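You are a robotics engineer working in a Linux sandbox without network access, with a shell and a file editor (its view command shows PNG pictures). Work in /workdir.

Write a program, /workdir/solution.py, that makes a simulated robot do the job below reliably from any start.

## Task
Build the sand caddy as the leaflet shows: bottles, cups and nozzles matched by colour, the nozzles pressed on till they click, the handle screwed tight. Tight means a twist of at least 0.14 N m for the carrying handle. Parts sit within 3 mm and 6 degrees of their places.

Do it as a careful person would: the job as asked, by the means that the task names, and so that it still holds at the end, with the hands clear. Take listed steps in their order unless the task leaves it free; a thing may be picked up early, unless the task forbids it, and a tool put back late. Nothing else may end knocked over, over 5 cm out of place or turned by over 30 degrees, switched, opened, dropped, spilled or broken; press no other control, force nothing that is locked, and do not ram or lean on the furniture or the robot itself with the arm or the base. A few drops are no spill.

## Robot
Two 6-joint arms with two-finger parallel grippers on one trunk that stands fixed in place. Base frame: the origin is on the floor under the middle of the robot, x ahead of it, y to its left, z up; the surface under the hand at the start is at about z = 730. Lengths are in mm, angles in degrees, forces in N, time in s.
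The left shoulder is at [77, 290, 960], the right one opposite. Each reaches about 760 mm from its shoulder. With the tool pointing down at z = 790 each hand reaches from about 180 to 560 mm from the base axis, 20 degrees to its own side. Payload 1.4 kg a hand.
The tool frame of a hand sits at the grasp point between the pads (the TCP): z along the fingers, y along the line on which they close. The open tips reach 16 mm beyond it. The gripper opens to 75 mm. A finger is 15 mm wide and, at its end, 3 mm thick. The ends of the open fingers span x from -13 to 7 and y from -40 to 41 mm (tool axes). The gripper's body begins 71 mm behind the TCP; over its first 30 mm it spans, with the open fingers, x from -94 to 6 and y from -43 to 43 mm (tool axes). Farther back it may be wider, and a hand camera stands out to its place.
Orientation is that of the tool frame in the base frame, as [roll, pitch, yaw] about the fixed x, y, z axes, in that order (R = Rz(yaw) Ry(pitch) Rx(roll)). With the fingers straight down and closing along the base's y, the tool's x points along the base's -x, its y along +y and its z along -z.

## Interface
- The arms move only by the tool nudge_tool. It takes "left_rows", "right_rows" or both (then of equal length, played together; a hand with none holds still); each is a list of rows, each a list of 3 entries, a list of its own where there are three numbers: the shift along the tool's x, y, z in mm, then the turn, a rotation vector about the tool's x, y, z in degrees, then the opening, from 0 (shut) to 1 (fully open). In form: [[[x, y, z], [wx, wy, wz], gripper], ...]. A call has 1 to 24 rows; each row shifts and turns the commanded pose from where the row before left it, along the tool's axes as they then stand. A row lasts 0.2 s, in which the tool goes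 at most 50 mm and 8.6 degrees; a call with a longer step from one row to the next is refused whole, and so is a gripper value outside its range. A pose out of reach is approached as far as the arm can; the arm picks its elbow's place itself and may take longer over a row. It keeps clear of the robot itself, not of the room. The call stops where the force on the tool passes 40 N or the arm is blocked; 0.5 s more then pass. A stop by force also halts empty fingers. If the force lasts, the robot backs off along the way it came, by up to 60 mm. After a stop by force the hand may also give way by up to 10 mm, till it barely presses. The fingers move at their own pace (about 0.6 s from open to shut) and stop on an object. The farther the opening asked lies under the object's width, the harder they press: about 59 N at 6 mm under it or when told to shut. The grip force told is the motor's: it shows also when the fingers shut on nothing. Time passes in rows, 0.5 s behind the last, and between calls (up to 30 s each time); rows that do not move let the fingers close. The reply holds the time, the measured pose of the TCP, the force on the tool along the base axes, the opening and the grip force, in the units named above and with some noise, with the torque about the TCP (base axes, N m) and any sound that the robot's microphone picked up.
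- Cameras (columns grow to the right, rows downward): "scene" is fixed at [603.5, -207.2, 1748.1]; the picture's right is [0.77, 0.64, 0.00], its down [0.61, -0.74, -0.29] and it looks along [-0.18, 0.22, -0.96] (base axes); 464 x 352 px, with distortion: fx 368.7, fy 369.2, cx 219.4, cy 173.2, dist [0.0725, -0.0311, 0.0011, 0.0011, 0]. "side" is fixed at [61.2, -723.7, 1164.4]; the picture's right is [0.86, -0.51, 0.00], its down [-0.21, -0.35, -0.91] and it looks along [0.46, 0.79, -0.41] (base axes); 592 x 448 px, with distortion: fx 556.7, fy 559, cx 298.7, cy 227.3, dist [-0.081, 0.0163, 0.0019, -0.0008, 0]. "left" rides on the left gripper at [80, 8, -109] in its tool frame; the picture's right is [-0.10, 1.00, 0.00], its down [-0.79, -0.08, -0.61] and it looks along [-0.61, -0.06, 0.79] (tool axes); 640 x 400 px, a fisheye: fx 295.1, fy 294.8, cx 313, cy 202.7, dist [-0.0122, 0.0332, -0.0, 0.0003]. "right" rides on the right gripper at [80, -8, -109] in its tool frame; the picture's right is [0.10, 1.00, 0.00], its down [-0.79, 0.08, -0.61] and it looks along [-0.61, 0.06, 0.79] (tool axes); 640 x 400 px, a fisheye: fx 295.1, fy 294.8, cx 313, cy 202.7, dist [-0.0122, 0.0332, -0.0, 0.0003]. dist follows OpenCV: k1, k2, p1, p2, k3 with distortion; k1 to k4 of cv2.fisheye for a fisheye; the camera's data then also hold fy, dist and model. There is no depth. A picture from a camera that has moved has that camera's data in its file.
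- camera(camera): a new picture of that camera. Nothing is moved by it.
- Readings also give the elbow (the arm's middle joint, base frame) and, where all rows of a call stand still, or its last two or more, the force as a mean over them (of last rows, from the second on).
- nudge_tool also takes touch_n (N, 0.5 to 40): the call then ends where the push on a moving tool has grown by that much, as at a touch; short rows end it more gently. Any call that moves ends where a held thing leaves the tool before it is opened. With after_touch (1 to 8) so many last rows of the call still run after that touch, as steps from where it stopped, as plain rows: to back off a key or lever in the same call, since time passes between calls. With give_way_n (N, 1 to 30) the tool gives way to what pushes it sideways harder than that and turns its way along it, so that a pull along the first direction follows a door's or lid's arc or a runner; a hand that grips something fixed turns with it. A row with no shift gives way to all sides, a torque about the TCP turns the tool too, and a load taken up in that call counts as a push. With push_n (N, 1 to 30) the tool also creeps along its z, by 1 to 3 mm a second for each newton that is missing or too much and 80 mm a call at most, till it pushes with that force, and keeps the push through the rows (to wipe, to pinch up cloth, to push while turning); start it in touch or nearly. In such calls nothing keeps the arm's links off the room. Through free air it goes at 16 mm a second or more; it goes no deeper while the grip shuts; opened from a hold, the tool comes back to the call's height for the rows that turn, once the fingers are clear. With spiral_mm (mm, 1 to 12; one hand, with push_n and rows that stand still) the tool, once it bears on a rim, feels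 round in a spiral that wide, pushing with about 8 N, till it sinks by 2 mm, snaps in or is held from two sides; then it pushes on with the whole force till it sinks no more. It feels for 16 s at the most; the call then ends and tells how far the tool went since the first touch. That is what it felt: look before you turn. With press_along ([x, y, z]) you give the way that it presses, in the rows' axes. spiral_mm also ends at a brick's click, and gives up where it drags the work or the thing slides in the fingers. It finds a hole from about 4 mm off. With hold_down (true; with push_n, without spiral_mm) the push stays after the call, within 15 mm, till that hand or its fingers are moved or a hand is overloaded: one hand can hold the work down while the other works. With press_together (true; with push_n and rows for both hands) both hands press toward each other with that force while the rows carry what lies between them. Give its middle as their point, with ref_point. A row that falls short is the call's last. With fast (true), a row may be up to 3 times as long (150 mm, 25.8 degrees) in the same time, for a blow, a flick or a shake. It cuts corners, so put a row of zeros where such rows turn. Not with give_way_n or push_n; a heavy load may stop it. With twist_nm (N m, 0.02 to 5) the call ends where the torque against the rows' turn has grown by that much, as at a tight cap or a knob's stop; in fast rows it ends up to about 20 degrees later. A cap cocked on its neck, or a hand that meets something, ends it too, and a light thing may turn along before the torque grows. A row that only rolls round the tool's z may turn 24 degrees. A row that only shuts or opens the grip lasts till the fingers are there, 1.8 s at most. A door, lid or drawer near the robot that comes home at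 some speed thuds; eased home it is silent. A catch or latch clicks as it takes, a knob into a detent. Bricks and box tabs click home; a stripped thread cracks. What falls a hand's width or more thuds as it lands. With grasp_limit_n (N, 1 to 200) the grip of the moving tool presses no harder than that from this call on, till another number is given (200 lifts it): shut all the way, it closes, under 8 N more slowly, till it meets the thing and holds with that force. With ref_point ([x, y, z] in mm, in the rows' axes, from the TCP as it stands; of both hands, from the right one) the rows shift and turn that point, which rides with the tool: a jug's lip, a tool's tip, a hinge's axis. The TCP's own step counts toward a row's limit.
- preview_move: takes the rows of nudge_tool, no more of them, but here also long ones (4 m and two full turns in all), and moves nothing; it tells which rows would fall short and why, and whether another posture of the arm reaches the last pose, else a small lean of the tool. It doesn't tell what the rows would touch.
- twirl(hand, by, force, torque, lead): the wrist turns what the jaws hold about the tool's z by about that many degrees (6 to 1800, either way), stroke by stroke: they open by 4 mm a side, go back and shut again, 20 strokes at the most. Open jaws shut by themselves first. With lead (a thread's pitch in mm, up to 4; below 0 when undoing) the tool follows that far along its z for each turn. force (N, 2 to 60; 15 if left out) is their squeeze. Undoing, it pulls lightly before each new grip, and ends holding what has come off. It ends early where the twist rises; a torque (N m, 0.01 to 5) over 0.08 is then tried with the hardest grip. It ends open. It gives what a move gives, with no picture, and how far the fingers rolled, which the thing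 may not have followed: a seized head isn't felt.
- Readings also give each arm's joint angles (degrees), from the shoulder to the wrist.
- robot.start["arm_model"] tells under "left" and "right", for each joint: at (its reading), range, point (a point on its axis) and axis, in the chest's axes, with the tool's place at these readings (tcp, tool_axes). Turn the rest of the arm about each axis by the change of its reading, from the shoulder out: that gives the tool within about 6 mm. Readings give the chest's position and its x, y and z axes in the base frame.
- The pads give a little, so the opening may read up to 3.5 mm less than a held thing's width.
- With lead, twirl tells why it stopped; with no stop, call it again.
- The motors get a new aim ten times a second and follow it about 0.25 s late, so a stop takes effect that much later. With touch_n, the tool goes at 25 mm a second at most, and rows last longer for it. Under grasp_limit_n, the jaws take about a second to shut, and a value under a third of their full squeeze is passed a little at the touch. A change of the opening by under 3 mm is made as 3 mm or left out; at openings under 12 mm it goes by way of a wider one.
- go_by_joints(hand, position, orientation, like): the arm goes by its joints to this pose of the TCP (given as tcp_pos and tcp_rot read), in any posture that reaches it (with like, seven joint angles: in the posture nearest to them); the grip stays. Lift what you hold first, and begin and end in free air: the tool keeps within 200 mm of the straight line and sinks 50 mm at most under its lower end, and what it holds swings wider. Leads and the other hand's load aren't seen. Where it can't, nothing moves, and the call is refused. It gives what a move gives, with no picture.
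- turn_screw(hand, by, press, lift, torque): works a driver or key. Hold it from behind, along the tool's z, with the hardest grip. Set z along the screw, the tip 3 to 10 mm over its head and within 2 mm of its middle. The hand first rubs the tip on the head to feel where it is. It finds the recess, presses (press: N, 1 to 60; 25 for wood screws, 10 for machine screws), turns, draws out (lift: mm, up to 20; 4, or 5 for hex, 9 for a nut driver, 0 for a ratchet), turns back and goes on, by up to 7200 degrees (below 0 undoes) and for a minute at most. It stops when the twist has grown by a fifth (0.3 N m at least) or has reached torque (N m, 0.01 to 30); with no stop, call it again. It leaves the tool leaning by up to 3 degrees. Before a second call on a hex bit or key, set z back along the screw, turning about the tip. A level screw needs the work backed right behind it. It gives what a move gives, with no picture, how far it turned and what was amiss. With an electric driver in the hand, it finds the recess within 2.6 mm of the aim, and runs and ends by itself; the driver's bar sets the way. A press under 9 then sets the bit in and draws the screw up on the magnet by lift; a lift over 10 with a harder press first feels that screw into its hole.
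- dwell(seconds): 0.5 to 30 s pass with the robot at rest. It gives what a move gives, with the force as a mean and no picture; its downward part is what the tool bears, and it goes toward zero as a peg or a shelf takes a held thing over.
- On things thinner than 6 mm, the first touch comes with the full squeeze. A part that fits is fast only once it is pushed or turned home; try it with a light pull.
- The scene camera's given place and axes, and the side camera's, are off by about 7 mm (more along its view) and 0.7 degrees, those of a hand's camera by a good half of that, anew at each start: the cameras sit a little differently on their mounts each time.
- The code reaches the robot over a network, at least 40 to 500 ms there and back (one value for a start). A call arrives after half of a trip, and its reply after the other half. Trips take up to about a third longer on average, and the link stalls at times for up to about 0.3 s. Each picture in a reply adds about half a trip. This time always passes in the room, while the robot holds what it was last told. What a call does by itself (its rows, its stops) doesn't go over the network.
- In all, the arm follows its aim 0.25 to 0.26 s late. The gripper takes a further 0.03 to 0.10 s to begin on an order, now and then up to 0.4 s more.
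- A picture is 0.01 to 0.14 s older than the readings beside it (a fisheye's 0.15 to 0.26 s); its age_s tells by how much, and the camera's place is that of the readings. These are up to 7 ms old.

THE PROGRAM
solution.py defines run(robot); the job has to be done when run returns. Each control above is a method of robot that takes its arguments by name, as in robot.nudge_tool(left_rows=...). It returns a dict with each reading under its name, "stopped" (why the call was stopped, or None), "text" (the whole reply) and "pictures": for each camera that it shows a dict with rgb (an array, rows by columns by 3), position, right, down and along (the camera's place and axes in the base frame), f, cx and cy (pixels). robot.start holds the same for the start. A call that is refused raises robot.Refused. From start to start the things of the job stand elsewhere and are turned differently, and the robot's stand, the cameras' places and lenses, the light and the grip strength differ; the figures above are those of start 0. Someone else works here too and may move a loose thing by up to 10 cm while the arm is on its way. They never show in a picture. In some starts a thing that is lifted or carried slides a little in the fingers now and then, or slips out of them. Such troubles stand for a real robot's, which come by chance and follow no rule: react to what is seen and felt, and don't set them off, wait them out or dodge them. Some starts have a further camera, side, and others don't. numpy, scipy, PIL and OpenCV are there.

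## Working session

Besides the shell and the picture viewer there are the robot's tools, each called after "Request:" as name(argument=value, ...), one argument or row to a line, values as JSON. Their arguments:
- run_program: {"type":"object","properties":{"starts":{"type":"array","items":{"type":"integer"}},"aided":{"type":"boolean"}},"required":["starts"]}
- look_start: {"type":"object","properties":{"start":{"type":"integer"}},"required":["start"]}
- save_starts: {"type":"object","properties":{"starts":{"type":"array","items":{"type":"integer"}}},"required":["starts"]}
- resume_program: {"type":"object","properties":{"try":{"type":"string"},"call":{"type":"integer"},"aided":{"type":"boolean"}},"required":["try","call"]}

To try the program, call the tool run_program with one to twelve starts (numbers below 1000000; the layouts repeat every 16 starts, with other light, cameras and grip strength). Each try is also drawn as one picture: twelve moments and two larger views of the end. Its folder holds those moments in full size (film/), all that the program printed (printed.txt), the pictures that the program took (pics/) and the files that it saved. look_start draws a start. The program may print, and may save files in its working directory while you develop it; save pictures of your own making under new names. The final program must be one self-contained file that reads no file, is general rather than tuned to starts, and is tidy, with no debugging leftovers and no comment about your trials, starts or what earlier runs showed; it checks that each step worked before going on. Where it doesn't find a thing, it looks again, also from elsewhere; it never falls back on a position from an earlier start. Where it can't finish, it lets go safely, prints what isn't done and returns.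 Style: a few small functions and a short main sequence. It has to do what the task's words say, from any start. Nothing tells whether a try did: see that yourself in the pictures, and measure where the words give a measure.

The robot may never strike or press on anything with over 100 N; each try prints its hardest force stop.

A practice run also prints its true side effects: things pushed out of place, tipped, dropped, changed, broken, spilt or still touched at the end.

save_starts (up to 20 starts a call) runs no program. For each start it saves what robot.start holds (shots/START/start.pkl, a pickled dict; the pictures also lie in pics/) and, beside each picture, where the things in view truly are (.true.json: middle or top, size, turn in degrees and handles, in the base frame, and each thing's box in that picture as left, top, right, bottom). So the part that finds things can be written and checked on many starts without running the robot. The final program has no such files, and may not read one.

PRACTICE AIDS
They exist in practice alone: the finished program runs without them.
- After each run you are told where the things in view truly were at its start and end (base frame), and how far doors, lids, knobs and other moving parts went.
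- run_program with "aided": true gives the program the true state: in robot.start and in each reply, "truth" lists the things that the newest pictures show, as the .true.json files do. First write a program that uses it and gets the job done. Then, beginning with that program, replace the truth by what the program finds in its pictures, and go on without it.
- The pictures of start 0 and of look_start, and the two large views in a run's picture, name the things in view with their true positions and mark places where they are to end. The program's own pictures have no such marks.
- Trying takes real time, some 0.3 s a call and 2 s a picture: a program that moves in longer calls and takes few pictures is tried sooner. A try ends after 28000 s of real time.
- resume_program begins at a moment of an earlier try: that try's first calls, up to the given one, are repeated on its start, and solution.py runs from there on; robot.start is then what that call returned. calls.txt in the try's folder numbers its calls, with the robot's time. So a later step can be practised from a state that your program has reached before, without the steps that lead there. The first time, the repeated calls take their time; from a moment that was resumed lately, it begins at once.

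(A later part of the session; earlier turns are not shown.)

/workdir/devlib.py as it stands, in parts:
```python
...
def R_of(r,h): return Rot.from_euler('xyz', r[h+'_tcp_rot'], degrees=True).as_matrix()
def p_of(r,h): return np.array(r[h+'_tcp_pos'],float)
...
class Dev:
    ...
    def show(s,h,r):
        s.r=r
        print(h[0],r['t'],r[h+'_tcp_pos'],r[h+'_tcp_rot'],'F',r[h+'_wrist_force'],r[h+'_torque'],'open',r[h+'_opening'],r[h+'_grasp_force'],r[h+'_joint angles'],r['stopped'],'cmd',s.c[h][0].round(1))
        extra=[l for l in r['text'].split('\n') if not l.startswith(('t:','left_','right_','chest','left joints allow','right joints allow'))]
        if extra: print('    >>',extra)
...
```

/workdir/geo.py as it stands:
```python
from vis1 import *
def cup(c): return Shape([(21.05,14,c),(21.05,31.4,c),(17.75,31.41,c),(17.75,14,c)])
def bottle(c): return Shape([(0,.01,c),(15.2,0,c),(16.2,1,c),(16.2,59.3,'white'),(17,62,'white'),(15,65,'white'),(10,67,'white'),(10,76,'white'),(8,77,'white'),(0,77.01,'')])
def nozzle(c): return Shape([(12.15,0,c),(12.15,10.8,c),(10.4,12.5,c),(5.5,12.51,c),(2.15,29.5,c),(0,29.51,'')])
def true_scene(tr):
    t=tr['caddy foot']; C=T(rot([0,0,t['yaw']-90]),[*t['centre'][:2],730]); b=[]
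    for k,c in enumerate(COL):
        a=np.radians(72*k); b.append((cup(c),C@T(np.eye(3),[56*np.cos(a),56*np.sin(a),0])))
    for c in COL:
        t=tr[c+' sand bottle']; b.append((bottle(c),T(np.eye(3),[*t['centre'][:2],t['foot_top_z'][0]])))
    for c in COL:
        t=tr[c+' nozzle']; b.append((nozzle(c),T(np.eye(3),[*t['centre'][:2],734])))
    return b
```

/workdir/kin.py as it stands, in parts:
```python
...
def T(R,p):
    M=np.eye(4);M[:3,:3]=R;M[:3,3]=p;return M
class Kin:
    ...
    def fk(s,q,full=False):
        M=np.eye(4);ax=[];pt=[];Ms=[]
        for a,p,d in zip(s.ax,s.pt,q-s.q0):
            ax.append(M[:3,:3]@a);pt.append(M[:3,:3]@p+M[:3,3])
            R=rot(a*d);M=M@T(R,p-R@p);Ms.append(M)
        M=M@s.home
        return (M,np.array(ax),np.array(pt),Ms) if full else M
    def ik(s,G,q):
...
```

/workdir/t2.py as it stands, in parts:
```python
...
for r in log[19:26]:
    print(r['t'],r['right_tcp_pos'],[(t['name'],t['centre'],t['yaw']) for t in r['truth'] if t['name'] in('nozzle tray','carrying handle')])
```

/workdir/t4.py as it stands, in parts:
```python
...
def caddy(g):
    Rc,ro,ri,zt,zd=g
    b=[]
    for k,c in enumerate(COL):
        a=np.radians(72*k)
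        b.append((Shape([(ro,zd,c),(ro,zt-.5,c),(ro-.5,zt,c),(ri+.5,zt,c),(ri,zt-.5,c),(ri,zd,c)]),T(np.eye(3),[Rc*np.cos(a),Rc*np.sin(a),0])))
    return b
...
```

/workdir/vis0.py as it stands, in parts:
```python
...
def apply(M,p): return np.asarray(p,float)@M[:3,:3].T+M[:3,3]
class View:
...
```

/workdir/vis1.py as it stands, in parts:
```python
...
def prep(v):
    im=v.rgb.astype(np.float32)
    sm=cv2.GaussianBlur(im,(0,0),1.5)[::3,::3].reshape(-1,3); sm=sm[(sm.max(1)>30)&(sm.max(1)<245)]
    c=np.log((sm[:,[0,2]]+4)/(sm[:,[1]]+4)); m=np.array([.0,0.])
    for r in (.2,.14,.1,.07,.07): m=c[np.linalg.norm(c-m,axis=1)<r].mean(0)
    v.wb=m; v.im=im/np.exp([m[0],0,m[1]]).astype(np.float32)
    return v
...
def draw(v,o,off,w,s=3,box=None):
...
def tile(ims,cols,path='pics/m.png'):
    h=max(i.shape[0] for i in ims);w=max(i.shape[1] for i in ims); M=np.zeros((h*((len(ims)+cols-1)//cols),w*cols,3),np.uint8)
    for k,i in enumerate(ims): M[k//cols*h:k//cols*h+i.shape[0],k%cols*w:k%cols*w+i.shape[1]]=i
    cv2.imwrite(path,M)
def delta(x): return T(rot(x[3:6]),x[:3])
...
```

View /workdir/pics/m.png

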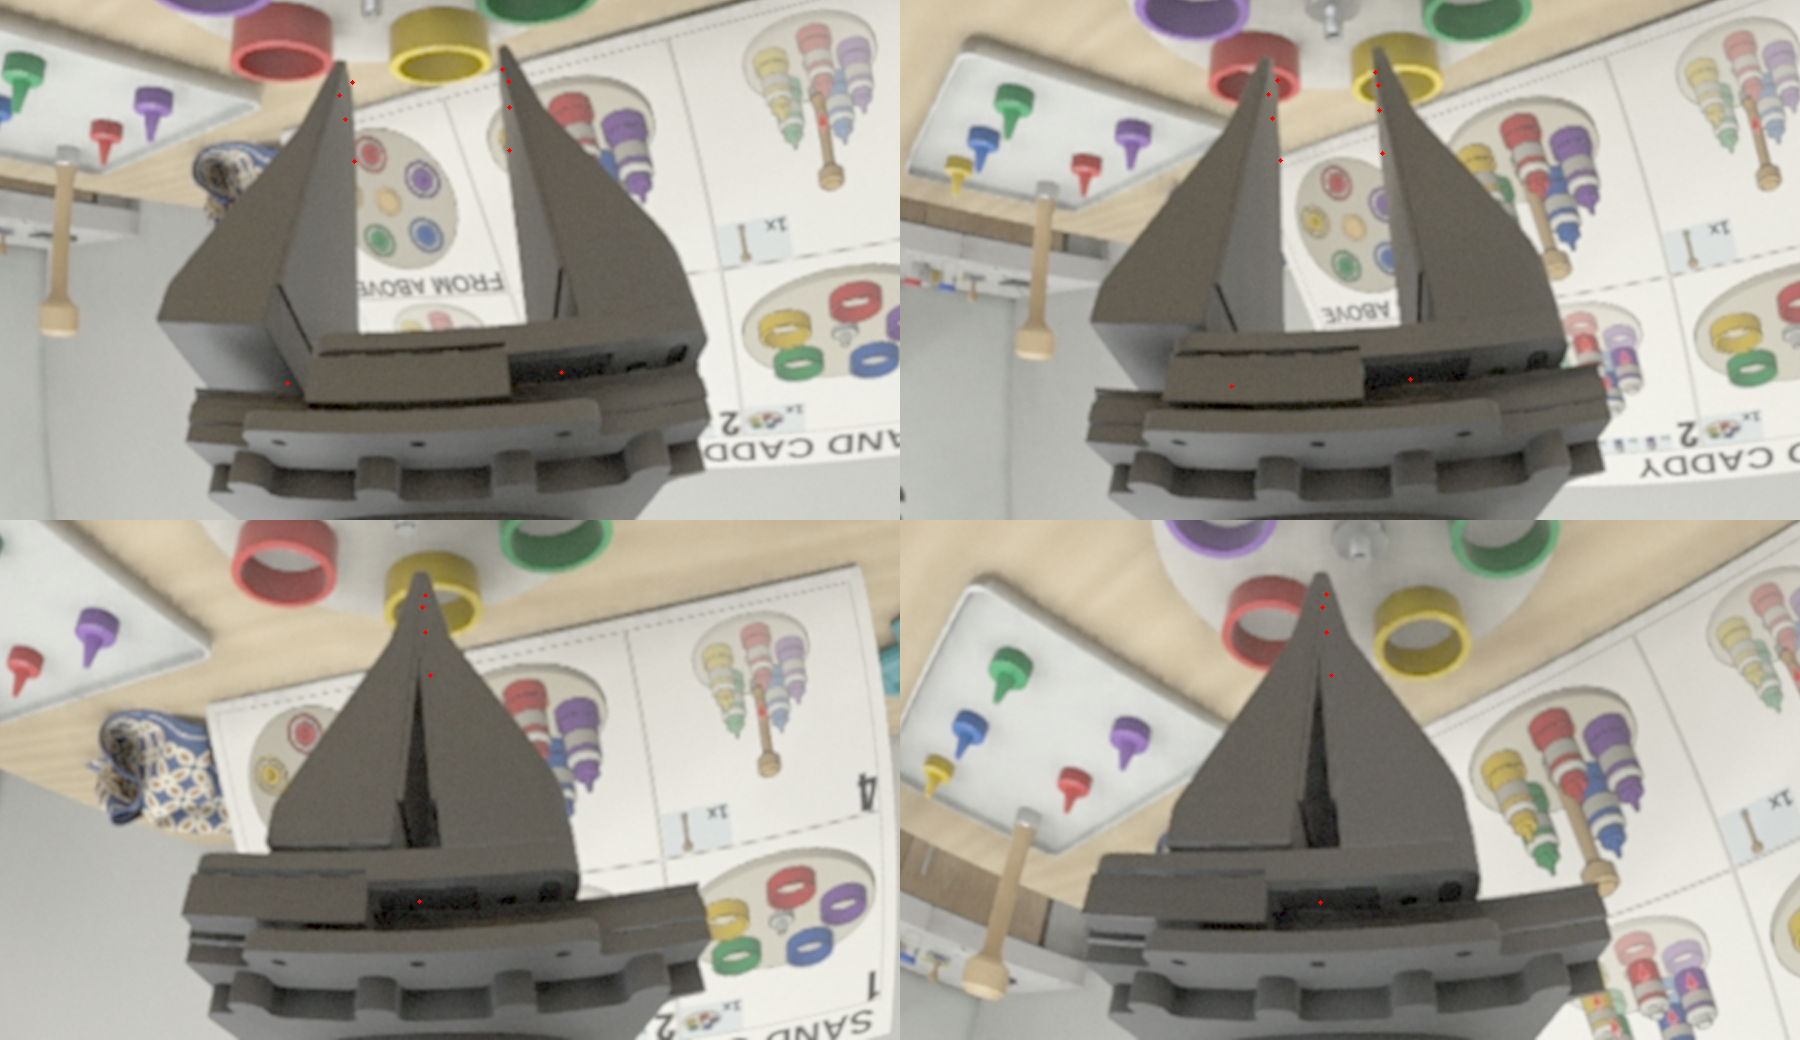

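```bash
cd /workdir; cat > t9.py <<'E'
import pickle,numpy as np
from geo import *; from devlib import *
np.set_printoptions(precision=2,suppress=True,linewidth=200)
NOM={'left':T(Rot.from_euler('xyz',[-37.75,0,95.6],degrees=True).as_matrix(),[80,8,-109]),'right':T(Rot.from_euler('xyz',[-37.75,0,84.4],degrees=True).as_matrix(),[80,-8,-109])}
cams={}
for s in range(16):
    d=pickle.load(open(f'shots/{s}/start.pkl','rb'))
    for h in NOM: cams[s,h]=[(prep(View(d['pictures'][h])),d[h+'_opening'])]
for s in (8,12):
    for r in pickle.load(open(f'runs/004_start{s}/log.pkl','rb'))[1:]:
        h=list(r['pictures'])[0]; o=r[h+'_opening']
        if sum(abs(o-oo)<3 for _,oo in cams[s,h])<3: cams[s,h].append((prep(View(r['pictures'][h])),o))
V=np.array([[7,32,-62],[7,27,-48],[7,13,-21],[7,7,-7],[6,4,5],[4,1.6,15],[3,0,16],[-5,0,11],[-13,0,0],[-30,0,-22],[-55,0,-42],[-80,0,-57]],float)
def samples(V,op):
    P=[];Tn=[];S=[]
    for sg in(-1,1):
        for k,(a,b) in enumerate(zip(V[:-1],V[1:])):
            if op<5 and k>5: continue
            n=[6,12,7,6,5,3,3,4,5,5,3][k]; u=((np.arange(n)+.5)/n)[:,None]
            P.append((a+(b-a)*u+[0,op/2,0])*[1,sg,1]); Tn.append(np.tile((b-a)*[1,sg,1]*sg,(n,1)))
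    return np.vstack(P),np.vstack(Tn)
def meas(v,W,V,op,reach):
    P,Tn=samples(V,op); uv=v.px(apply(W,P)); t=v.px(apply(W,P+.01*Tn))-uv; n=np.c_[-t[:,1],t[:,0]]; n/=np.linalg.norm(n,axis=1)[:,None]
    ts=np.arange(-reach-4,reach+4.01,.5); xy=(uv[:,None]+ts[None,:,None]*n[:,None]).astype(np.float32)
    y=cv2.remap(v.im,xy[...,0],xy[...,1],cv2.INTER_CUBIC).max(2)
    D=ndimage.gaussian_filter1d(y,1.6,axis=1,order=1,mode='nearest')*2; sm=ndimage.gaussian_filter1d(y,1.5,axis=1)
    c=slice(8,-8); peak=(D[:,c]>=D[:,7:-9])&(D[:,c]>D[:,9:-7]); gate=np.clip((105-sm[:,4:-12])/25,0,1)
    S=np.sqrt(np.maximum(D[:,c],0))*peak*gate*(1-.4*(ts[c]/reach)**2); j=S.argmax(1); i=np.arange(len(j)); a,b,cc=D[i,j+7],D[i,j+8],D[i,j+9]
    off=ts[j+8]+.25*(a-cc)/np.minimum(a-2*b+cc,-1e-6); w=(S[i,j]>0)*(b>8)*1.
    return dict(uv=uv,n=n),off*w,w
X={k:np.zeros(6) for k in cams}; sig=np.array([2.5]*3+[.4]*3)
for it,reach in enumerate((16,12,8,6,4,3,3,2,2,2)):
    A=np.zeros((V.size,)*2);B=np.zeros(V.size); keep={}; ims=[]; rr=[]
    for k,vs in cams.items():
        Js=[];Jv=[];R=[];Wt=[]
        for v,op in vs:
            Wf=lambda x:inv(NOM[k[1]]@delta(x))
            o,off,w=meas(v,Wf(X[k]),V,op,reach); f=lambda x,V:((v.px(apply(Wf(x),samples(V,op)[0]))-o['uv'])*o['n']).sum(1)-off
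            r=f(X[k],V); Js.append(np.array([(f(X[k]+e*.01,V)-r)/.01 for e in np.eye(6)]).T)
            Jv.append(np.array([(f(X[k],V+e.reshape(V.shape)*.01)-r)/.01 for e in np.eye(V.size)]).T); R.append(r); Wt.append(w/(1+(r/(reach/2))**2)**2/(reach*.4)**2)
            if it==9 and (k,op) in [(k,vs[j][1]) for j in(0,1,2,3) if j<len(vs)] and k in((8,'left'),(3,'right'),(7,'left')) and len(ims)<6: ims.append(draw(v,o,off,w,2,(110,130,540,340)))
        Js=np.vstack(Js);Jv=np.vstack(Jv);R=np.concatenate(R);Wt=np.concatenate(Wt); rr.append(np.median(np.abs(R)))
        H=Js.T@(Js*Wt[:,None])+np.diag(sig**-2.); g=Js.T@(Wt*R)+X[k]/sig**2; C=Js.T@(Jv*Wt[:,None])
        A+=Jv.T@(Jv*Wt[:,None])-C.T@np.linalg.solve(H,C); B+=Jv.T@(Wt*R)-C.T@np.linalg.solve(H,g); keep[k]=(H,g,C)
    damp=np.ones(V.shape)*(1 if it>1 else 1e4); damp[6:,1]=1e6
    dv=-np.linalg.solve(A+np.diag(damp.ravel()),B); V=V+dv.reshape(V.shape)
    for k,(H,g,C) in keep.items(): X[k]=X[k]-np.linalg.solve(H,g+C@dv)
    print(it,np.mean(rr).round(2))
print(V); XX=np.array(list(X.values())); print(XX.mean(0),XX.std(0)); print(np.sqrt(np.diag(inv(keep[3,'left'][0]))))
for k in[(0,'left'),(0,'right'),(8,'left'),(8,'right'),(12,'left'),(12,'right')]:
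    E=NOM[k[1]]@delta(X[k])@inv(NOM[k[1]]); print(k,X[k],'tool frame',E[:3,3],Rot.from_matrix(E[:3,:3]).as_rotvec(degrees=True))
tile(ims,2); pickle.dump((V,X),open('finger.pkl','wb'))
E
time python3 t9.py
```

```text
0 3.83
1 2.4
2 1.71
3 0.63
4 0.28
5 0.19
6 0.16
7 0.15
8 0.14
9 0.12
[[  5.19  30.54 -63.12]
 [  8.39  22.18 -54.76]
 [  8.     8.73 -21.36]
 [  7.75   6.21 -14.6 ]
 [  7.26   2.62   7.92]
 [  7.6    1.26  12.3 ]
 [  4.9   -0.    15.02]
 [ -5.29  -0.    15.23]
 [-17.5   -0.     1.72]
 [-32.47   0.   -22.28]
 [-49.64   0.   -47.31]
 [-79.73   0.   -57.79]]
[ 0.01  0.1   0.37  0.01  0.11 -0.  ] [1.59 2.01 4.5  0.27 0.24 0.25]
[0.68 0.37 0.29 0.16 0.24 0.12]
(0, 'left') [-0.44  1.66  4.18  0.29  0.12  0.19] tool frame [-3.28 -0.46  2.7 ] [-0.24  0.27  0.08]
(0, 'right') [ 0.03 -0.29 -4.18 -0.03  0.23  0.11] tool frame [ 2.77  0.3  -3.17] [-0.25 -0.   -0.05]
(8, 'left') [ 0.3   1.53 -0.69 -0.    0.14  0.16] tool frame [-0.85  0.56 -1.48] [-0.21 -0.02  0.04]
(8, 'right') [-1.16  2.25 -8.08  0.23 -0.77 -0.33] tool frame [ 3.29 -3.33 -7.46] [0.83 0.15 0.21]
(12, 'left') [-1.26  0.01  4.29  0.33  0.66 -0.1 ] tool frame [-2.03  0.09  3.83] [-0.49  0.28 -0.48]
(12, 'right') [ 2.47  3.63 -0.37  0.35 -0.45  0.02] tool frame [-1.83  1.61 -2.02] [0.37 0.32 0.29]
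real	0m9.586s
user	0m13.586s
sys	0m0.272s
```

View /workdir/pics/m.png

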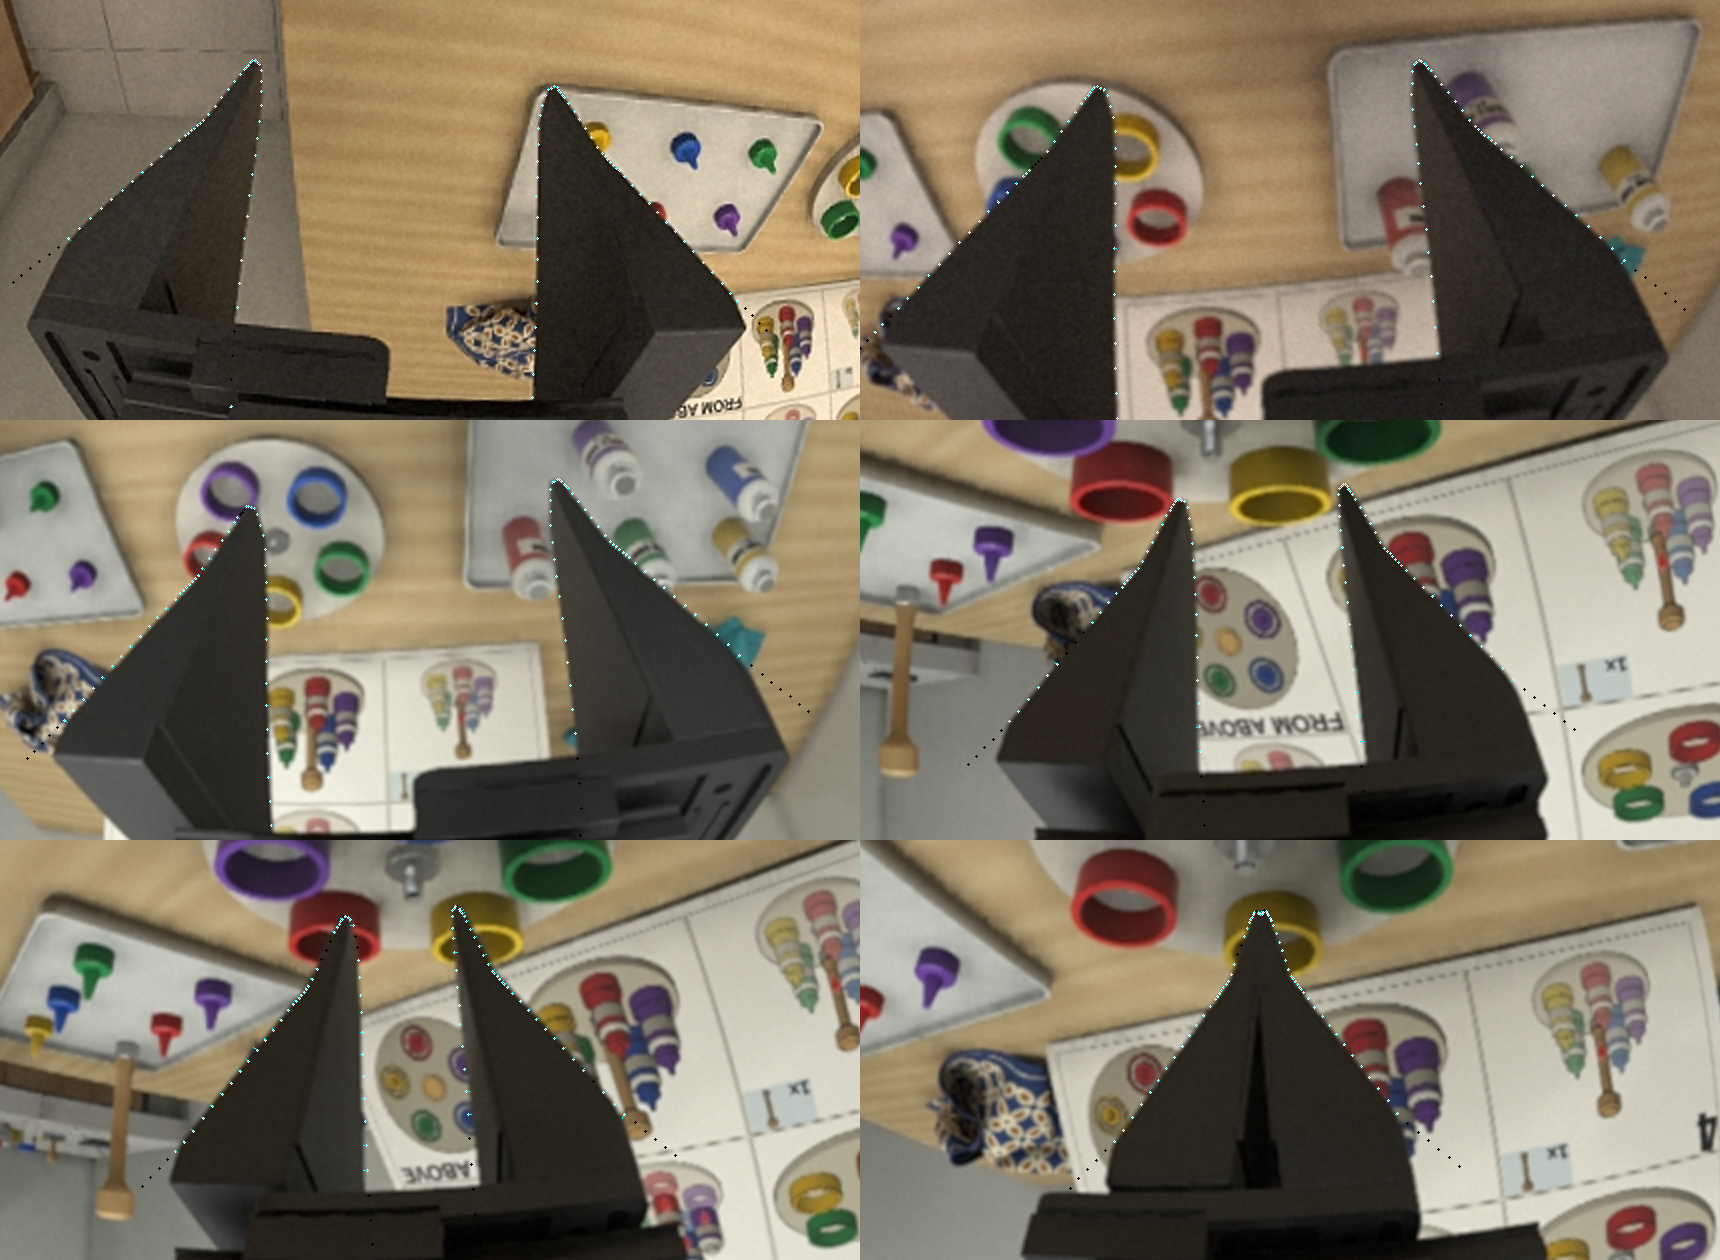

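```bash
cd /workdir; cat > t10.py <<'E'
import pickle,numpy as np,sys
from kin import *
import matplotlib
E
cat > t10.py <<'E'
import pickle,numpy as np,sys
from kin import *
np.set_printoptions(precision=2,suppress=True,linewidth=200)
for run,h in(('004_start8','left'),('004_start12','right')):
  am,data=pickle.load(open(f'cal_{run}.pkl','rb'))
  k=Kin({'arm_model':am},h); D=[d for d in data if d['h']==h]; prev=None
  for d in D[:26]:
        q=k.ik(d['X'],d['q']); qc=k.ik(T(d['cmd'][1],d['cmd'][0]),d['q'])
        if prev is not None: print(' '.join(f'{a:6.1f}({b:5.1f})>{c:5.2f}|' for a,b,c in zip(q,q-prev,qc-q)))
        prev=q
  print()
E
python3 t10.py
```

```text
  33.5(  0.7)> 0.42|   22.1( -3.5)>-0.86|  116.7( -1.3)>-0.19|    8.4( 10.9)>-0.08|   87.8( -3.0)>-0.56|   -3.8( -4.7)>-0.37|
  36.3(  2.8)> 0.31|   33.9( 11.8)> 0.92|   94.7(-22.1)>-1.02|   28.2( 19.8)> 0.91|   97.6(  9.9)> 0.63|   18.7( 22.5)> 0.48|
  36.4(  0.0)> 0.27|   33.8( -0.1)> 0.47|   94.1( -0.6)>-1.05|   29.3(  1.1)> 0.97|   97.7(  0.0)> 0.60|   18.7(  0.0)> 0.48|
  36.4(  0.0)> 0.24|   34.3(  0.4)> 0.56|   94.0( -0.1)>-0.39|   29.0( -0.3)> 0.10|   97.7(  0.0)> 0.58|   18.8(  0.1)> 0.34|
  36.0( -0.3)>-0.06|   34.2( -0.0)>-0.13|   94.4(  0.4)> 0.40|   28.7( -0.3)>-0.17|   97.6( -0.1)> 0.42|   18.7( -0.1)>-0.15|
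  36.4(  0.3)> 0.24|   34.3(  0.0)> 0.59|   94.4( -0.0)>-0.78|   28.8(  0.1)> 0.34|   97.7(  0.1)> 0.53|   19.0(  0.3)> 0.14|
  35.7( -0.7)>-0.47|   44.5( 10.2)> 0.85|   73.1(-21.3)>-0.66|   52.0( 23.3)> 0.52|   90.2( -7.5)>-0.50|   -0.9(-19.9)>-0.68|
  32.0( -3.7)>-0.21|   41.4( -3.1)>-1.04|   78.9(  5.8)> 0.47|   46.4( -5.6)>-0.32|   93.4(  3.2)> 0.59|   14.8( 15.7)> 0.48|
  35.1(  3.1)> 0.06|   29.7(-11.7)>-1.04|  104.3( 25.5)> 0.80|   23.9(-22.5)>-0.62|   96.5(  3.1)> 0.45|   15.9(  1.0)> 0.12|
  32.7( -2.4)>-0.34|   44.9( 15.2)> 1.21|   67.2(-37.1)>-1.22|   58.1( 34.2)> 0.76|   90.4( -6.1)>-0.38|    0.4(-15.4)>-0.46|
  35.4(  2.7)> 0.26|   51.9(  7.0)> 0.94|   56.7(-10.5)>-0.62|   65.2(  7.1)> 0.42|   92.9(  2.5)> 0.42|   30.8( 30.4)> 0.35|
  37.3(  1.9)>-0.12|   11.1(-40.8)>-0.82|  125.8( 69.2)> 0.64|    9.9(-55.3)>-0.82|   97.8(  4.9)>-0.11|   12.0(-18.8)>-0.87|
  37.3(  0.0)>-0.14|   10.3( -0.8)>-0.74|  125.9(  0.0)>-0.07|   10.5(  0.6)> 0.03|   97.7( -0.0)>-0.06|   12.0( -0.0)>-0.85|
  37.3( -0.0)>-0.12|   10.3( -0.0)> 0.02|  126.0(  0.1)> 0.51|    9.7( -0.8)>-0.58|   97.7( -0.0)>-0.05|   11.9( -0.0)>-0.81|
  36.7( -0.5)>-0.45|   10.3(  0.0)>-0.70|  126.7(  0.8)> 0.65|    9.6( -0.1)>-0.79|   97.6( -0.1)>-0.42|   11.2( -0.8)>-0.78|
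  37.0(  0.3)> 0.11|   10.4(  0.1)>-0.04|  126.7( -0.0)>-0.23|    9.6( -0.0)>-0.48|   97.6(  0.0)> 0.07|   11.2(  0.0)>-0.06|
  33.6( -3.5)>-0.30|   19.2(  8.8)> 0.64|  106.6(-20.1)>-0.66|   30.8( 21.2)> 0.53|   90.4( -7.1)>-0.30|    0.8(-10.4)>-0.45|
  37.2(  3.6)> 0.30|   29.3( 10.1)> 0.70|  107.6(  0.9)> 0.57|   11.3(-19.5)>-0.89|   98.4(  8.0)> 0.48|   13.6( 12.8)> 0.62|
  18.6(-18.6)>-0.16|   16.8(-12.6)>-0.76|  110.7(  3.1)> 0.46|   26.0( 14.7)> 0.39|   67.0(-31.4)>-0.62|  -38.4(-52.0)>-0.37|
  31.4( 12.8)> 0.16|   49.5( 32.8)> 0.90|   58.5(-52.1)>-0.58|   66.1( 40.1)> 0.51|   87.9( 20.9)> 0.52|  -18.1( 20.3)> 0.36|
  28.8( -2.5)>-0.47|   32.6(-16.9)>-0.73|   73.6( 15.1)> 0.47|   62.6( -3.5)>-0.40|   86.6( -1.3)>-0.92|  -19.4( -1.2)>-0.64|
  -7.6(-36.4)>-0.30|    0.2(-32.4)>-0.86|  116.2( 42.6)> 0.34|   46.1(-16.5)>-0.21|   78.2( -8.4)>-0.51|  -32.8(-13.4)>-0.21|
 -15.0( -7.4)>-0.34|    4.3(  4.1)> 0.54|  119.1(  2.9)> 0.53|   37.4( -8.7)>-0.65|   69.0( -9.2)>-0.86|  -47.1(-14.3)>-0.47|
   1.9( 16.9)> 0.27|   11.0(  6.8)> 0.74|  112.0( -7.2)>-0.61|   43.2(  5.8)> 0.29|   91.9( 22.9)> 0.62|   10.1( 57.3)> 0.37|
   1.9( -0.0)> 0.30|   11.1(  0.0)> 0.29|  111.1( -0.9)>-0.68|   44.3(  1.1)> 0.50|   91.9(  0.0)> 0.58|   10.1( -0.0)> 0.39|

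  36.9( -3.9)>-0.30|   16.7(-28.9)>-0.92|  115.0( 44.1)> 0.84|   15.1(-31.7)>-0.84|   85.8(-12.1)>-0.62|   -6.8(-33.3)>-0.22|
  38.9(  2.0)> 0.16|   57.1( 40.4)> 0.79|   54.4(-60.6)>-0.33|   59.1( 44.0)> 0.26|   91.2(  5.3)> 0.26|    8.8( 15.6)> 0.43|
  38.9( -0.0)> 0.18|   57.0( -0.1)> 0.57|   53.2( -1.2)>-0.05|   60.3(  1.2)> 0.18|   91.2( -0.0)> 0.26|    8.8( -0.0)> 0.45|
  38.9(  0.0)> 0.16|   57.1(  0.0)> 0.81|   53.3(  0.1)> 0.67|   59.8( -0.5)>-0.47|   91.1( -0.0)> 0.31|    8.8(  0.0)> 0.44|
  39.2(  0.3)> 0.39|   58.7(  1.6)> 0.51|   52.0( -1.3)>-0.47|   60.3(  0.4)> 0.28|   91.2(  0.1)> 0.34|    9.2(  0.4)> 0.54|
  39.0( -0.2)> 0.07|   58.7(  0.0)>-0.83|   53.6(  1.6)> 0.40|   59.7( -0.5)>-0.38|   91.2(  0.0)> 0.25|    9.1( -0.1)> 0.11|
  42.7(  3.8)> 0.24|   28.6(-30.1)>-0.20|   88.3( 34.7)> 0.41|   38.6(-21.1)> 0.03|   96.7(  5.6)> 0.43|   15.1(  6.0)> 0.41|
  33.4( -9.3)>-0.27|   27.6( -1.0)>-0.36|   92.0(  3.6)>-0.25|   36.7( -1.9)> 0.39|   80.3(-16.4)>-0.54|  -21.4(-36.5)>-0.43|
  43.6( 10.2)> 0.35|   42.3( 14.7)> 0.71|   82.3( -9.6)>-0.52|   36.0( -0.7)> 0.67|  101.7( 21.4)> 0.59|   31.7( 53.1)> 0.79|
  35.5( -8.1)>-0.26|   41.2( -1.1)> 0.18|   71.7(-10.6)>-0.80|   52.8( 16.9)> 0.80|   84.4(-17.3)>-0.51|  -22.5(-54.2)>-0.52|
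  33.5( -2.0)>-0.23|   47.8(  6.6)> 0.74|   70.1( -1.6)>-0.55|   47.2( -5.6)>-0.45|   78.8( -5.6)>-0.42|  -36.2(-13.8)>-0.50|
  40.1(  6.6)> 0.13|   53.5(  5.7)> 0.85|   56.9(-13.2)>-0.62|   57.7( 10.5)> 0.48|   86.5(  7.7)> 0.52|  -15.3( 20.9)> 0.53|
  40.1( -0.0)> 0.16|   53.6(  0.1)> 0.53|   55.8( -1.1)>-0.49|   59.0(  1.3)> 0.37|   86.5(  0.0)> 0.51|  -15.2(  0.1)> 0.38|
  40.1(  0.0)> 0.16|   53.6( -0.0)> 0.76|   55.9(  0.2)> 0.34|   58.5( -0.5)>-0.28|   86.5( -0.0)> 0.51|  -15.2(  0.0)> 0.35|
  40.3(  0.3)> 0.43|   54.3(  0.8)> 1.27|   55.5( -0.5)>-1.56|   58.4( -0.0)> 0.79|   86.5(  0.1)> 0.56|  -14.8(  0.3)> 0.53|
  40.2( -0.2)> 0.06|   54.4(  0.1)>-0.07|   55.7(  0.2)> 0.54|   58.3( -0.1)>-0.16|   86.5( -0.0)> 0.50|  -14.8(  0.0)>-0.01|
  42.1(  1.9)> 0.28|   15.8(-38.6)>-0.69|  121.0( 65.3)> 0.72|    5.3(-53.0)>-0.77|   96.4(  9.9)> 0.58|    7.9( 22.7)> 0.75|
  44.1(  2.0)> 0.26|   35.1( 19.4)> 0.67|   76.9(-44.1)>-0.34|   49.4( 44.1)> 0.24|   96.3( -0.1)>-0.38|   17.4(  9.5)> 0.37|
  36.6( -7.5)>-0.09|   39.4(  4.2)> 0.60|   76.8( -0.1)>-0.37|   47.7( -1.7)>-0.66|   84.5(-11.8)>-0.58|  -19.3(-36.8)>-0.31|
  34.4( -2.2)>-0.39|   45.0(  5.6)> 0.93|   76.9(  0.1)>-0.15|   38.5( -9.2)>-0.18|   83.1( -1.4)>-0.73|  -20.7( -1.4)>-0.33|
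  49.8( 15.4)> 0.53|   -3.2(-48.1)>-0.44|  124.9( 48.1)> 0.62|   20.6(-17.9)> 0.25|  105.0( 21.9)> 0.79|   19.4( 40.1)> 0.33|
  -7.3(-57.1)>-0.19|   -4.3( -1.1)> 0.32|  121.3( -3.7)>-0.59|   40.5( 19.9)> 0.68|   74.1(-30.9)>-0.16|  -34.1(-53.4)>-0.21|
   7.7( 15.0)> 0.23|    1.7(  6.0)> 0.56|  117.6( -3.6)>-0.68|   42.2(  1.7)> 0.54|   90.3( 16.2)> 0.62|    2.5( 36.6)> 0.44|
   9.5(  1.8)> 0.20|    4.3(  2.6)> 0.57|  112.5( -5.2)>-0.42|   44.2(  2.0)> 0.29|   89.4( -0.9)>-0.42|   -2.5( -5.1)>-0.43|
   9.5(  0.0)> 0.18|    4.3(  0.0)> 0.29|  111.5( -0.9)>-0.58|   45.6(  1.3)> 0.35|   89.4(  0.0)>-0.44|   -2.5(  0.0)>-0.44|
```

```bash
cd /workdir; cat > t11.py <<'E'
import pickle,numpy as np,sys
from kin import *; from devlib import *
np.set_printoptions(precision=2,suppress=True,linewidth=200)
for run in('004_start8','004_start12'):
  log=pickle.load(open(f'runs/{run}/log.pkl','rb'))
  for h in('left','right'):
    k=Kin(log[0],h); A=[];B=[]
    for r in log[1:]:
        if h not in r['pictures']: continue
        q=k.ik(T(R_of(r,h),p_of(r,h)),np.array(r[h+'_joint angles'])[J]); qc=k.ik(T(r['cmd'][h][1],r['cmd'][h][0]),q)
        M,ax,pt,_=k.fk(q,True); tau=np.cross(ax,M[:3,3]-pt)@r[h+'_wrist_force']/1000+ax@r[h+'_torque']
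        A.append(np.radians(qc-q));B.append(tau)
    A=np.array(A);B=np.array(B)
    print(run,h,[np.polyfit(A[:,j],B[:,j],1).round(2).tolist() for j in range(6)],[np.corrcoef(A[:,j],B[:,j])[0,1].round(2) for j in range(6)])
E
python3 t11.py
```

```text
004_start8 left [[-14.75, -0.06], [4.05, -0.03], [-42.04, -0.04], [27.94, 0.05], [3.33, 0.02], [-3.34, -0.02]] [np.float64(-0.32), np.float64(0.17), np.float64(-0.84), np.float64(0.72), np.float64(0.29), np.float64(-0.61)]
004_start8 right [[-18.64, 0.06], [11.64, 0.01], [-40.96, 0.01], [35.16, 0.1], [4.16, -0.02], [-5.45, 0.01]] [np.float64(-0.35), np.float64(0.43), np.float64(-0.75), np.float64(0.68), np.float64(0.3), np.float64(-0.68)]
004_start12 left [[-18.94, 0.04], [7.24, -0.01], [-40.39, 0.11], [25.51, 0.14], [4.16, -0.02], [-3.07, -0.01]] [np.float64(-0.33), np.float64(0.32), np.float64(-0.83), np.float64(0.57), np.float64(0.28), np.float64(-0.45)]
004_start12 right [[-19.09, -0.05], [11.92, 0.05], [-35.09, 0.19], [17.42, 0.21], [1.04, 0.03], [-4.42, -0.0]] [np.float64(-0.52), np.float64(0.41), np.float64(-0.73), np.float64(0.4), np.float64(0.12), np.float64(-0.69)]
```

```bash
cd /workdir; mkdir -p src; cat > src/a_geometry.py <<'E'
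"""Build the sand caddy: bottles into their cups, nozzles onto the bottles, the handle onto the stud.

Every part is a turned shape whose outline is fitted to the hand cameras' pictures. The same fits
calibrate the arms, whose true poses differ from their readings. Lengths are in mm, angles in degrees.
"""
import cv2
import numpy as np
from numpy.linalg import inv, norm
from scipy.ndimage import gaussian_filter1d
from scipy.spatial.transform import Rotation

COLOURS = ["red", "yellow", "green", "blue", "purple"]  # the cups, anticlockwise
TABLE = 730.0
TRAY_FLOOR = TABLE + 4
CUP_RING, CUP_FLOOR, CUP_RIM = 56.0, 14.0, 31.4
STUD_TOP, WASHER_TOP = 34.0, 16.0
BOTTLE_TOP, HANDLE_TOP = 77.0, 157.0
UP = np.array([0.0, 0.0, 1.0])


class Failure(Exception):
    """A step that could not be done."""


# ---------------------------------------------------------------- rigid motions

def pose(turn=(0, 0, 0), at=(0, 0, 0)):
    """A 4x4 pose from a rotation (vector or matrix) and a place."""
    turn = np.asarray(turn, float)
    result = np.eye(4)
    result[:3, :3] = turn if turn.ndim == 2 else cv2.Rodrigues(np.radians(turn))[0]
    result[:3, 3] = at
    return result


def step(change):
    """The pose of a shift and a rotation vector, given as six numbers."""
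    return pose(change[3:], change[:3])


def change(motion):
    """The six numbers of a pose: the reverse of step."""
    return np.r_[motion[:3, 3], Rotation.from_matrix(motion[:3, :3]).as_rotvec(degrees=True)]


def apply(motion, points):
    return np.asarray(points, float) @ motion[:3, :3].T + motion[:3, 3]


def shifted(start, by):
    return pose(at=by) @ start


def between(start, goal, part):
    return start @ step(change(inv(start) @ goal) * part)


def lean_of(upright):
    """How far a pose's z axis is from the vertical."""
    return np.degrees(np.arccos(np.clip(upright[2, 2], -1, 1)))


def pointing(heading, tilt, at=(0, 0, 0)):
    """A tool pose whose fingers point down, tilted forward along the heading."""
    return pose((0, 0, heading), at) @ pose((0, 180 - tilt, 0))


def heading_of(tool):
    return np.degrees(np.arctan2(-tool[0, 1], tool[1, 1]))


# ---------------------------------------------------------------- the parts

class Lathe:
    """A turned surface, from profile points (radius, height, paint of the face that starts there)."""

    def __init__(self, *profile):
        self.points = np.array([point[:2] for point in profile], float)
        self.paints = np.array([point[2] for point in profile[:-1]], "U8")
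        self.start, self.run = self.points[:-1], np.diff(self.points, axis=0)
        self.run[self.run[:, 1] == 0, 1] = 0.01
        self.middle = UP * (self.points[:, 1].min() + self.points[:, 1].max()) / 2
        self.reach = norm(self.points - self.middle[1:], axis=1).max()

    def hit(self, eye, rays):
        """For each ray, the distance (in ray lengths) to the surface and the paint there."""
        slope = np.where(np.abs(rays[:, 2:]) < 1e-6, 1e-6, rays[:, 2:])
        near, span = (self.start[:, 1] - eye[2]) / slope, self.run[:, 1] / slope
        p, q = eye[:2] + near[..., None] * rays[:, None, :2], span[..., None] * rays[:, None, :2]
        a = (q * q).sum(2) - self.run[:, 0] ** 2
        b = (p * q).sum(2) - self.start[:, 0] * self.run[:, 0]
        c = (p * p).sum(2) - self.start[:, 0] ** 2
        with np.errstate(all="ignore"):
            root = np.sqrt(b * b - a * c)
            along = np.stack([(root - b) / a, (-root - b) / a])
            depth = near + along * span
            depth = np.where((along >= 0) & (along <= 1) & (depth > 0), depth, np.inf).min(0)
        return depth.min(1), self.paints[depth.argmin(1)]

    def lines(self, eye, spacing):
        """Points and tangents on every line that may show as an edge from the eye."""
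        points, tangents = [], []
        facing = np.arctan2(eye[1], eye[0])
        for radius, height in self.points[self.points[:, 0] > 0]:
            angle = facing + np.linspace(0, 2 * np.pi, int(2 * np.pi * radius / spacing) + 4, endpoint=False)
            points.append(np.c_[radius * np.cos(angle), radius * np.sin(angle), np.full(len(angle), height)])
            tangents.append(np.c_[-np.sin(angle), np.cos(angle), 0 * angle])
        for (radius, height), (widen, rise) in zip(self.start, self.run):
            count = int(abs(rise) / spacing)
            cosine = (radius + widen / rise * (eye[2] - height)) / (norm(eye[:2]) + 1e-9)
            if count and abs(cosine) < 1:
                for angle in facing + np.arccos(cosine) * np.array([-1, 1]):
                    out = np.array([np.cos(angle), np.sin(angle), 0])
                    line = widen * out + rise * UP
                    points.append(radius * out + height * UP + np.outer((np.arange(count) + 0.5) / count, line))
                    tangents.append(np.tile(line / norm(line), (count, 1)))
        return np.vstack(points), np.vstack(tangents)


class Thing:
    """A part of the caddy. Its place is relative to its carrier: a hand, another part or (None) the room."""

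    def __init__(self, kind, colour, radius, height, surfaces):
        self.kind, self.colour, self.radius, self.height = kind, colour, radius, height
        self.name = kind if colour not in COLOURS else f"{colour} {kind}"
        self.surfaces = surfaces
        self.carrier, self.place = None, None

    @property
    def pose(self):
        return self.place if self.carrier is None else self.carrier.pose @ self.place

    def put(self, where, carrier=None):
        self.carrier, self.place = carrier, where if carrier is None else inv(carrier.pose) @ where


def cup_place(colour):
    """The middle of a cup's floor on the foot."""
    angle = np.radians(72 * COLOURS.index(colour))
    return pose(at=(CUP_RING * np.cos(angle), CUP_RING * np.sin(angle), CUP_FLOOR))


def make_foot():
    rim = CUP_RIM - CUP_FLOOR
    cups = [(Lathe((21.05, 0, c), (21.05, rim, c), (17.75, rim, c), (17.75, 0, c)), cup_place(c)) for c in COLOURS]
    disc = Lathe((85, 0, "plain"), (85, CUP_FLOOR, "plain"), (11, CUP_FLOOR, "plain"), (11, WASHER_TOP, "plain"),
                 (4, WASHER_TOP, "plain"), (4, STUD_TOP, "plain"), (0, STUD_TOP, ""))
    return Thing("foot", None, 85, STUD_TOP, cups + [(disc, pose())])


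def make_bottle(c):
    shape = Lathe((0, 0, c), (15.2, 0, c), (16.2, 1, c), (16.2, 59.3, "plain"), (17, 62, "plain"), (15, 65, "plain"),
                  (10, 67, "plain"), (10, 76, "plain"), (8, BOTTLE_TOP, "plain"), (0, BOTTLE_TOP, ""))
    return Thing("bottle", c, 17, BOTTLE_TOP, [(shape, pose())])


def make_nozzle(c):
    shape = Lathe((0, 0, c), (12.15, 0, c), (12.15, 10.8, c), (10.4, 12.5, c), (5.5, 12.5, c), (2.15, 29.5, c), (0, 29.5, ""))
    return Thing("nozzle", c, 12.5, 31, [(shape, pose())])


def make_handle():
    shape = Lathe((0, 0, "steel"), (12, 0, "steel"), (12, 14, "wood"), (9, 28, "wood"), (9, 120, "wood"), (12, 130, "wood"),
                  (17, 136, "wood"), (17, 153, "wood"), (12, HANDLE_TOP, "wood"), (0, HANDLE_TOP, ""))
    return Thing("handle", "wood", 17, HANDLE_TOP, [(shape, pose())])


E
cat > src/b_vision.py <<'E'
# ---------------------------------------------------------------- pictures

# paint: its direction in the plane of log(red / green) and log(blue / green), the tolerance, the least strength
PAINTS = {"red": (0, 22, 0.3), "yellow": (-82, 11, 0.5), "green": (-152, 18, 0.25), "blue": (120, 24, 0.22),
          "purple": (62, 24, 0.25), "wood": (-57, 18, 0.25)}
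# a finger's outline in tool axes (y counts from its pad): down the outer side, round the tip, up the pad's far edge
FINGER = np.array([[8.39, 22.18, -54.76], [8.0, 8.73, -21.36], [7.75, 6.21, -14.6], [7.26, 2.62, 7.92], [7.6, 1.26, 12.3],
                   [4.9, 0, 15.02], [-5.29, 0, 15.23], [-17.5, 0, 1.72], [-32.47, 0, -22.28], [-49.64, 0, -47.31]])


def chroma(rgb):
    logs = np.log(np.maximum(rgb, 0) + 6)
    return logs[..., 0] - logs[..., 1], logs[..., 2] - logs[..., 1]


def likeness(rgb, paint):
    """How much colours look like a paint, from 0 to 1."""
    red, blue = chroma(rgb)
    if paint not in PAINTS:
        return np.clip(3 - np.hypot(red, blue) / 0.12, 0, 1)
    hue, tolerance, strength = PAINTS[paint]
    off = (np.degrees(np.arctan2(blue, red)) - hue + 180) % 360 - 180
    return np.clip(2 - 1.2 * np.abs(off) / tolerance, 0, 1) * np.clip(2 * np.hypot(red, blue) / strength - 1, 0, 1)


def balanced(rgb):
    """The picture without its colour cast, judged by its grey things."""
    sample = cv2.GaussianBlur(rgb, (0, 0), 1.5)[::3, ::3].reshape(-1, 3)
    tints = np.stack(chroma(sample[(sample.max(1) > 30) & (sample.max(1) < 245)]), 1)
    cast = np.zeros(2)
    for window in (0.2, 0.14, 0.1, 0.07, 0.07):
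        grey = tints[norm(tints - cast, axis=1) < window]
        cast = grey.mean(0) if len(grey) else cast
    return rgb / np.exp([cast[0], 0, cast[1]]).astype(np.float32)


class Picture:
    """A hand camera's picture. Points and rays are in the camera's frame."""

    def __init__(self, data):
        self.rgb = balanced(np.asarray(data["rgb"], np.float32))
        self.focal, self.centre = np.array([data["f"], data["fy"]]), np.array([data["cx"], data["cy"]])
        self.lens = np.array(data["dist"], float)
        self.clear = np.zeros(self.rgb.shape[:2], np.uint8)
        cv2.circle(self.clear, tuple(int(c) for c in self.centre), int(1.12 * self.focal[0]), 1, -1)
        self.clear[:4] = self.clear[-4:] = self.clear[:, :4] = self.clear[:, -4:] = 0

    def pixels(self, points):
        out = np.maximum(norm(points[..., :2], axis=-1), 1e-9)
        angle = np.arctan2(out, points[..., 2])
        bent = angle * np.polyval([*self.lens[::-1], 1], angle * angle)
        return points[..., :2] * (bent / out)[..., None] * self.focal + self.centre

    def ray(self, pixel):
        flat = (np.asarray(pixel) - self.centre) / self.focal
        angles = np.linspace(0, 1.5, 300)
        angle = np.interp(norm(flat), angles * np.polyval([*self.lens[::-1], 1], angles ** 2), angles)
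        return np.r_[flat / (norm(flat) + 1e-9) * np.sin(angle), np.cos(angle)]

    def sample(self, pixels, image=None):
        """The picture's (or another layer's) values at a grid of pixels."""
        pixels = pixels.astype(np.float32)
        return cv2.remap(self.rgb if image is None else image, pixels[..., 0], pixels[..., 1], cv2.INTER_LINEAR)

    def shows(self, pixels):
        return self.sample(pixels[None], self.clear)[0] > 0 if len(pixels) else np.zeros(0, bool)

    def hide_gripper(self, tool, opening):
        body = [[8, y, -60] for y in (-70, -35, 0, 35, 70)] + [[30, y, -110] for y in (70, 0, -70)]
        finger = np.vstack([[8, 32, -64], FINGER, [-85, 0, -62], [8, 0, -75]]) + [0, opening / 2, 0]
        for corners in (np.array(body), finger, finger * [1, -1, 1]):
            shape = self.pixels(apply(tool, corners)).round().astype(np.int32)
            cv2.fillPoly(self.clear, [shape], 0)
            cv2.polylines(self.clear, [shape], True, 0, 5)

    def blobs(self, paint):
        """The middles and areas of the patches of a paint, largest first."""
        mask = (likeness(cv2.GaussianBlur(self.rgb, (0, 0), 1), paint) > 0.7).astype(np.uint8) & self.clear
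        _, _, stats, middles = cv2.connectedComponentsWithStats(mask)
        found = sorted(zip(middles[1:], stats[1:, cv2.CC_STAT_AREA]), key=lambda blob: -blob[1])
        return [blob for blob in found if blob[1] >= 15]

    def edges(self, pixels, normals, paints, reach):
        """How far along each normal the edge of its paint lies, and how clear that edge is (0 to 1)."""
        offsets = np.arange(-round(reach) - 4, round(reach) + 4.01, 0.5)
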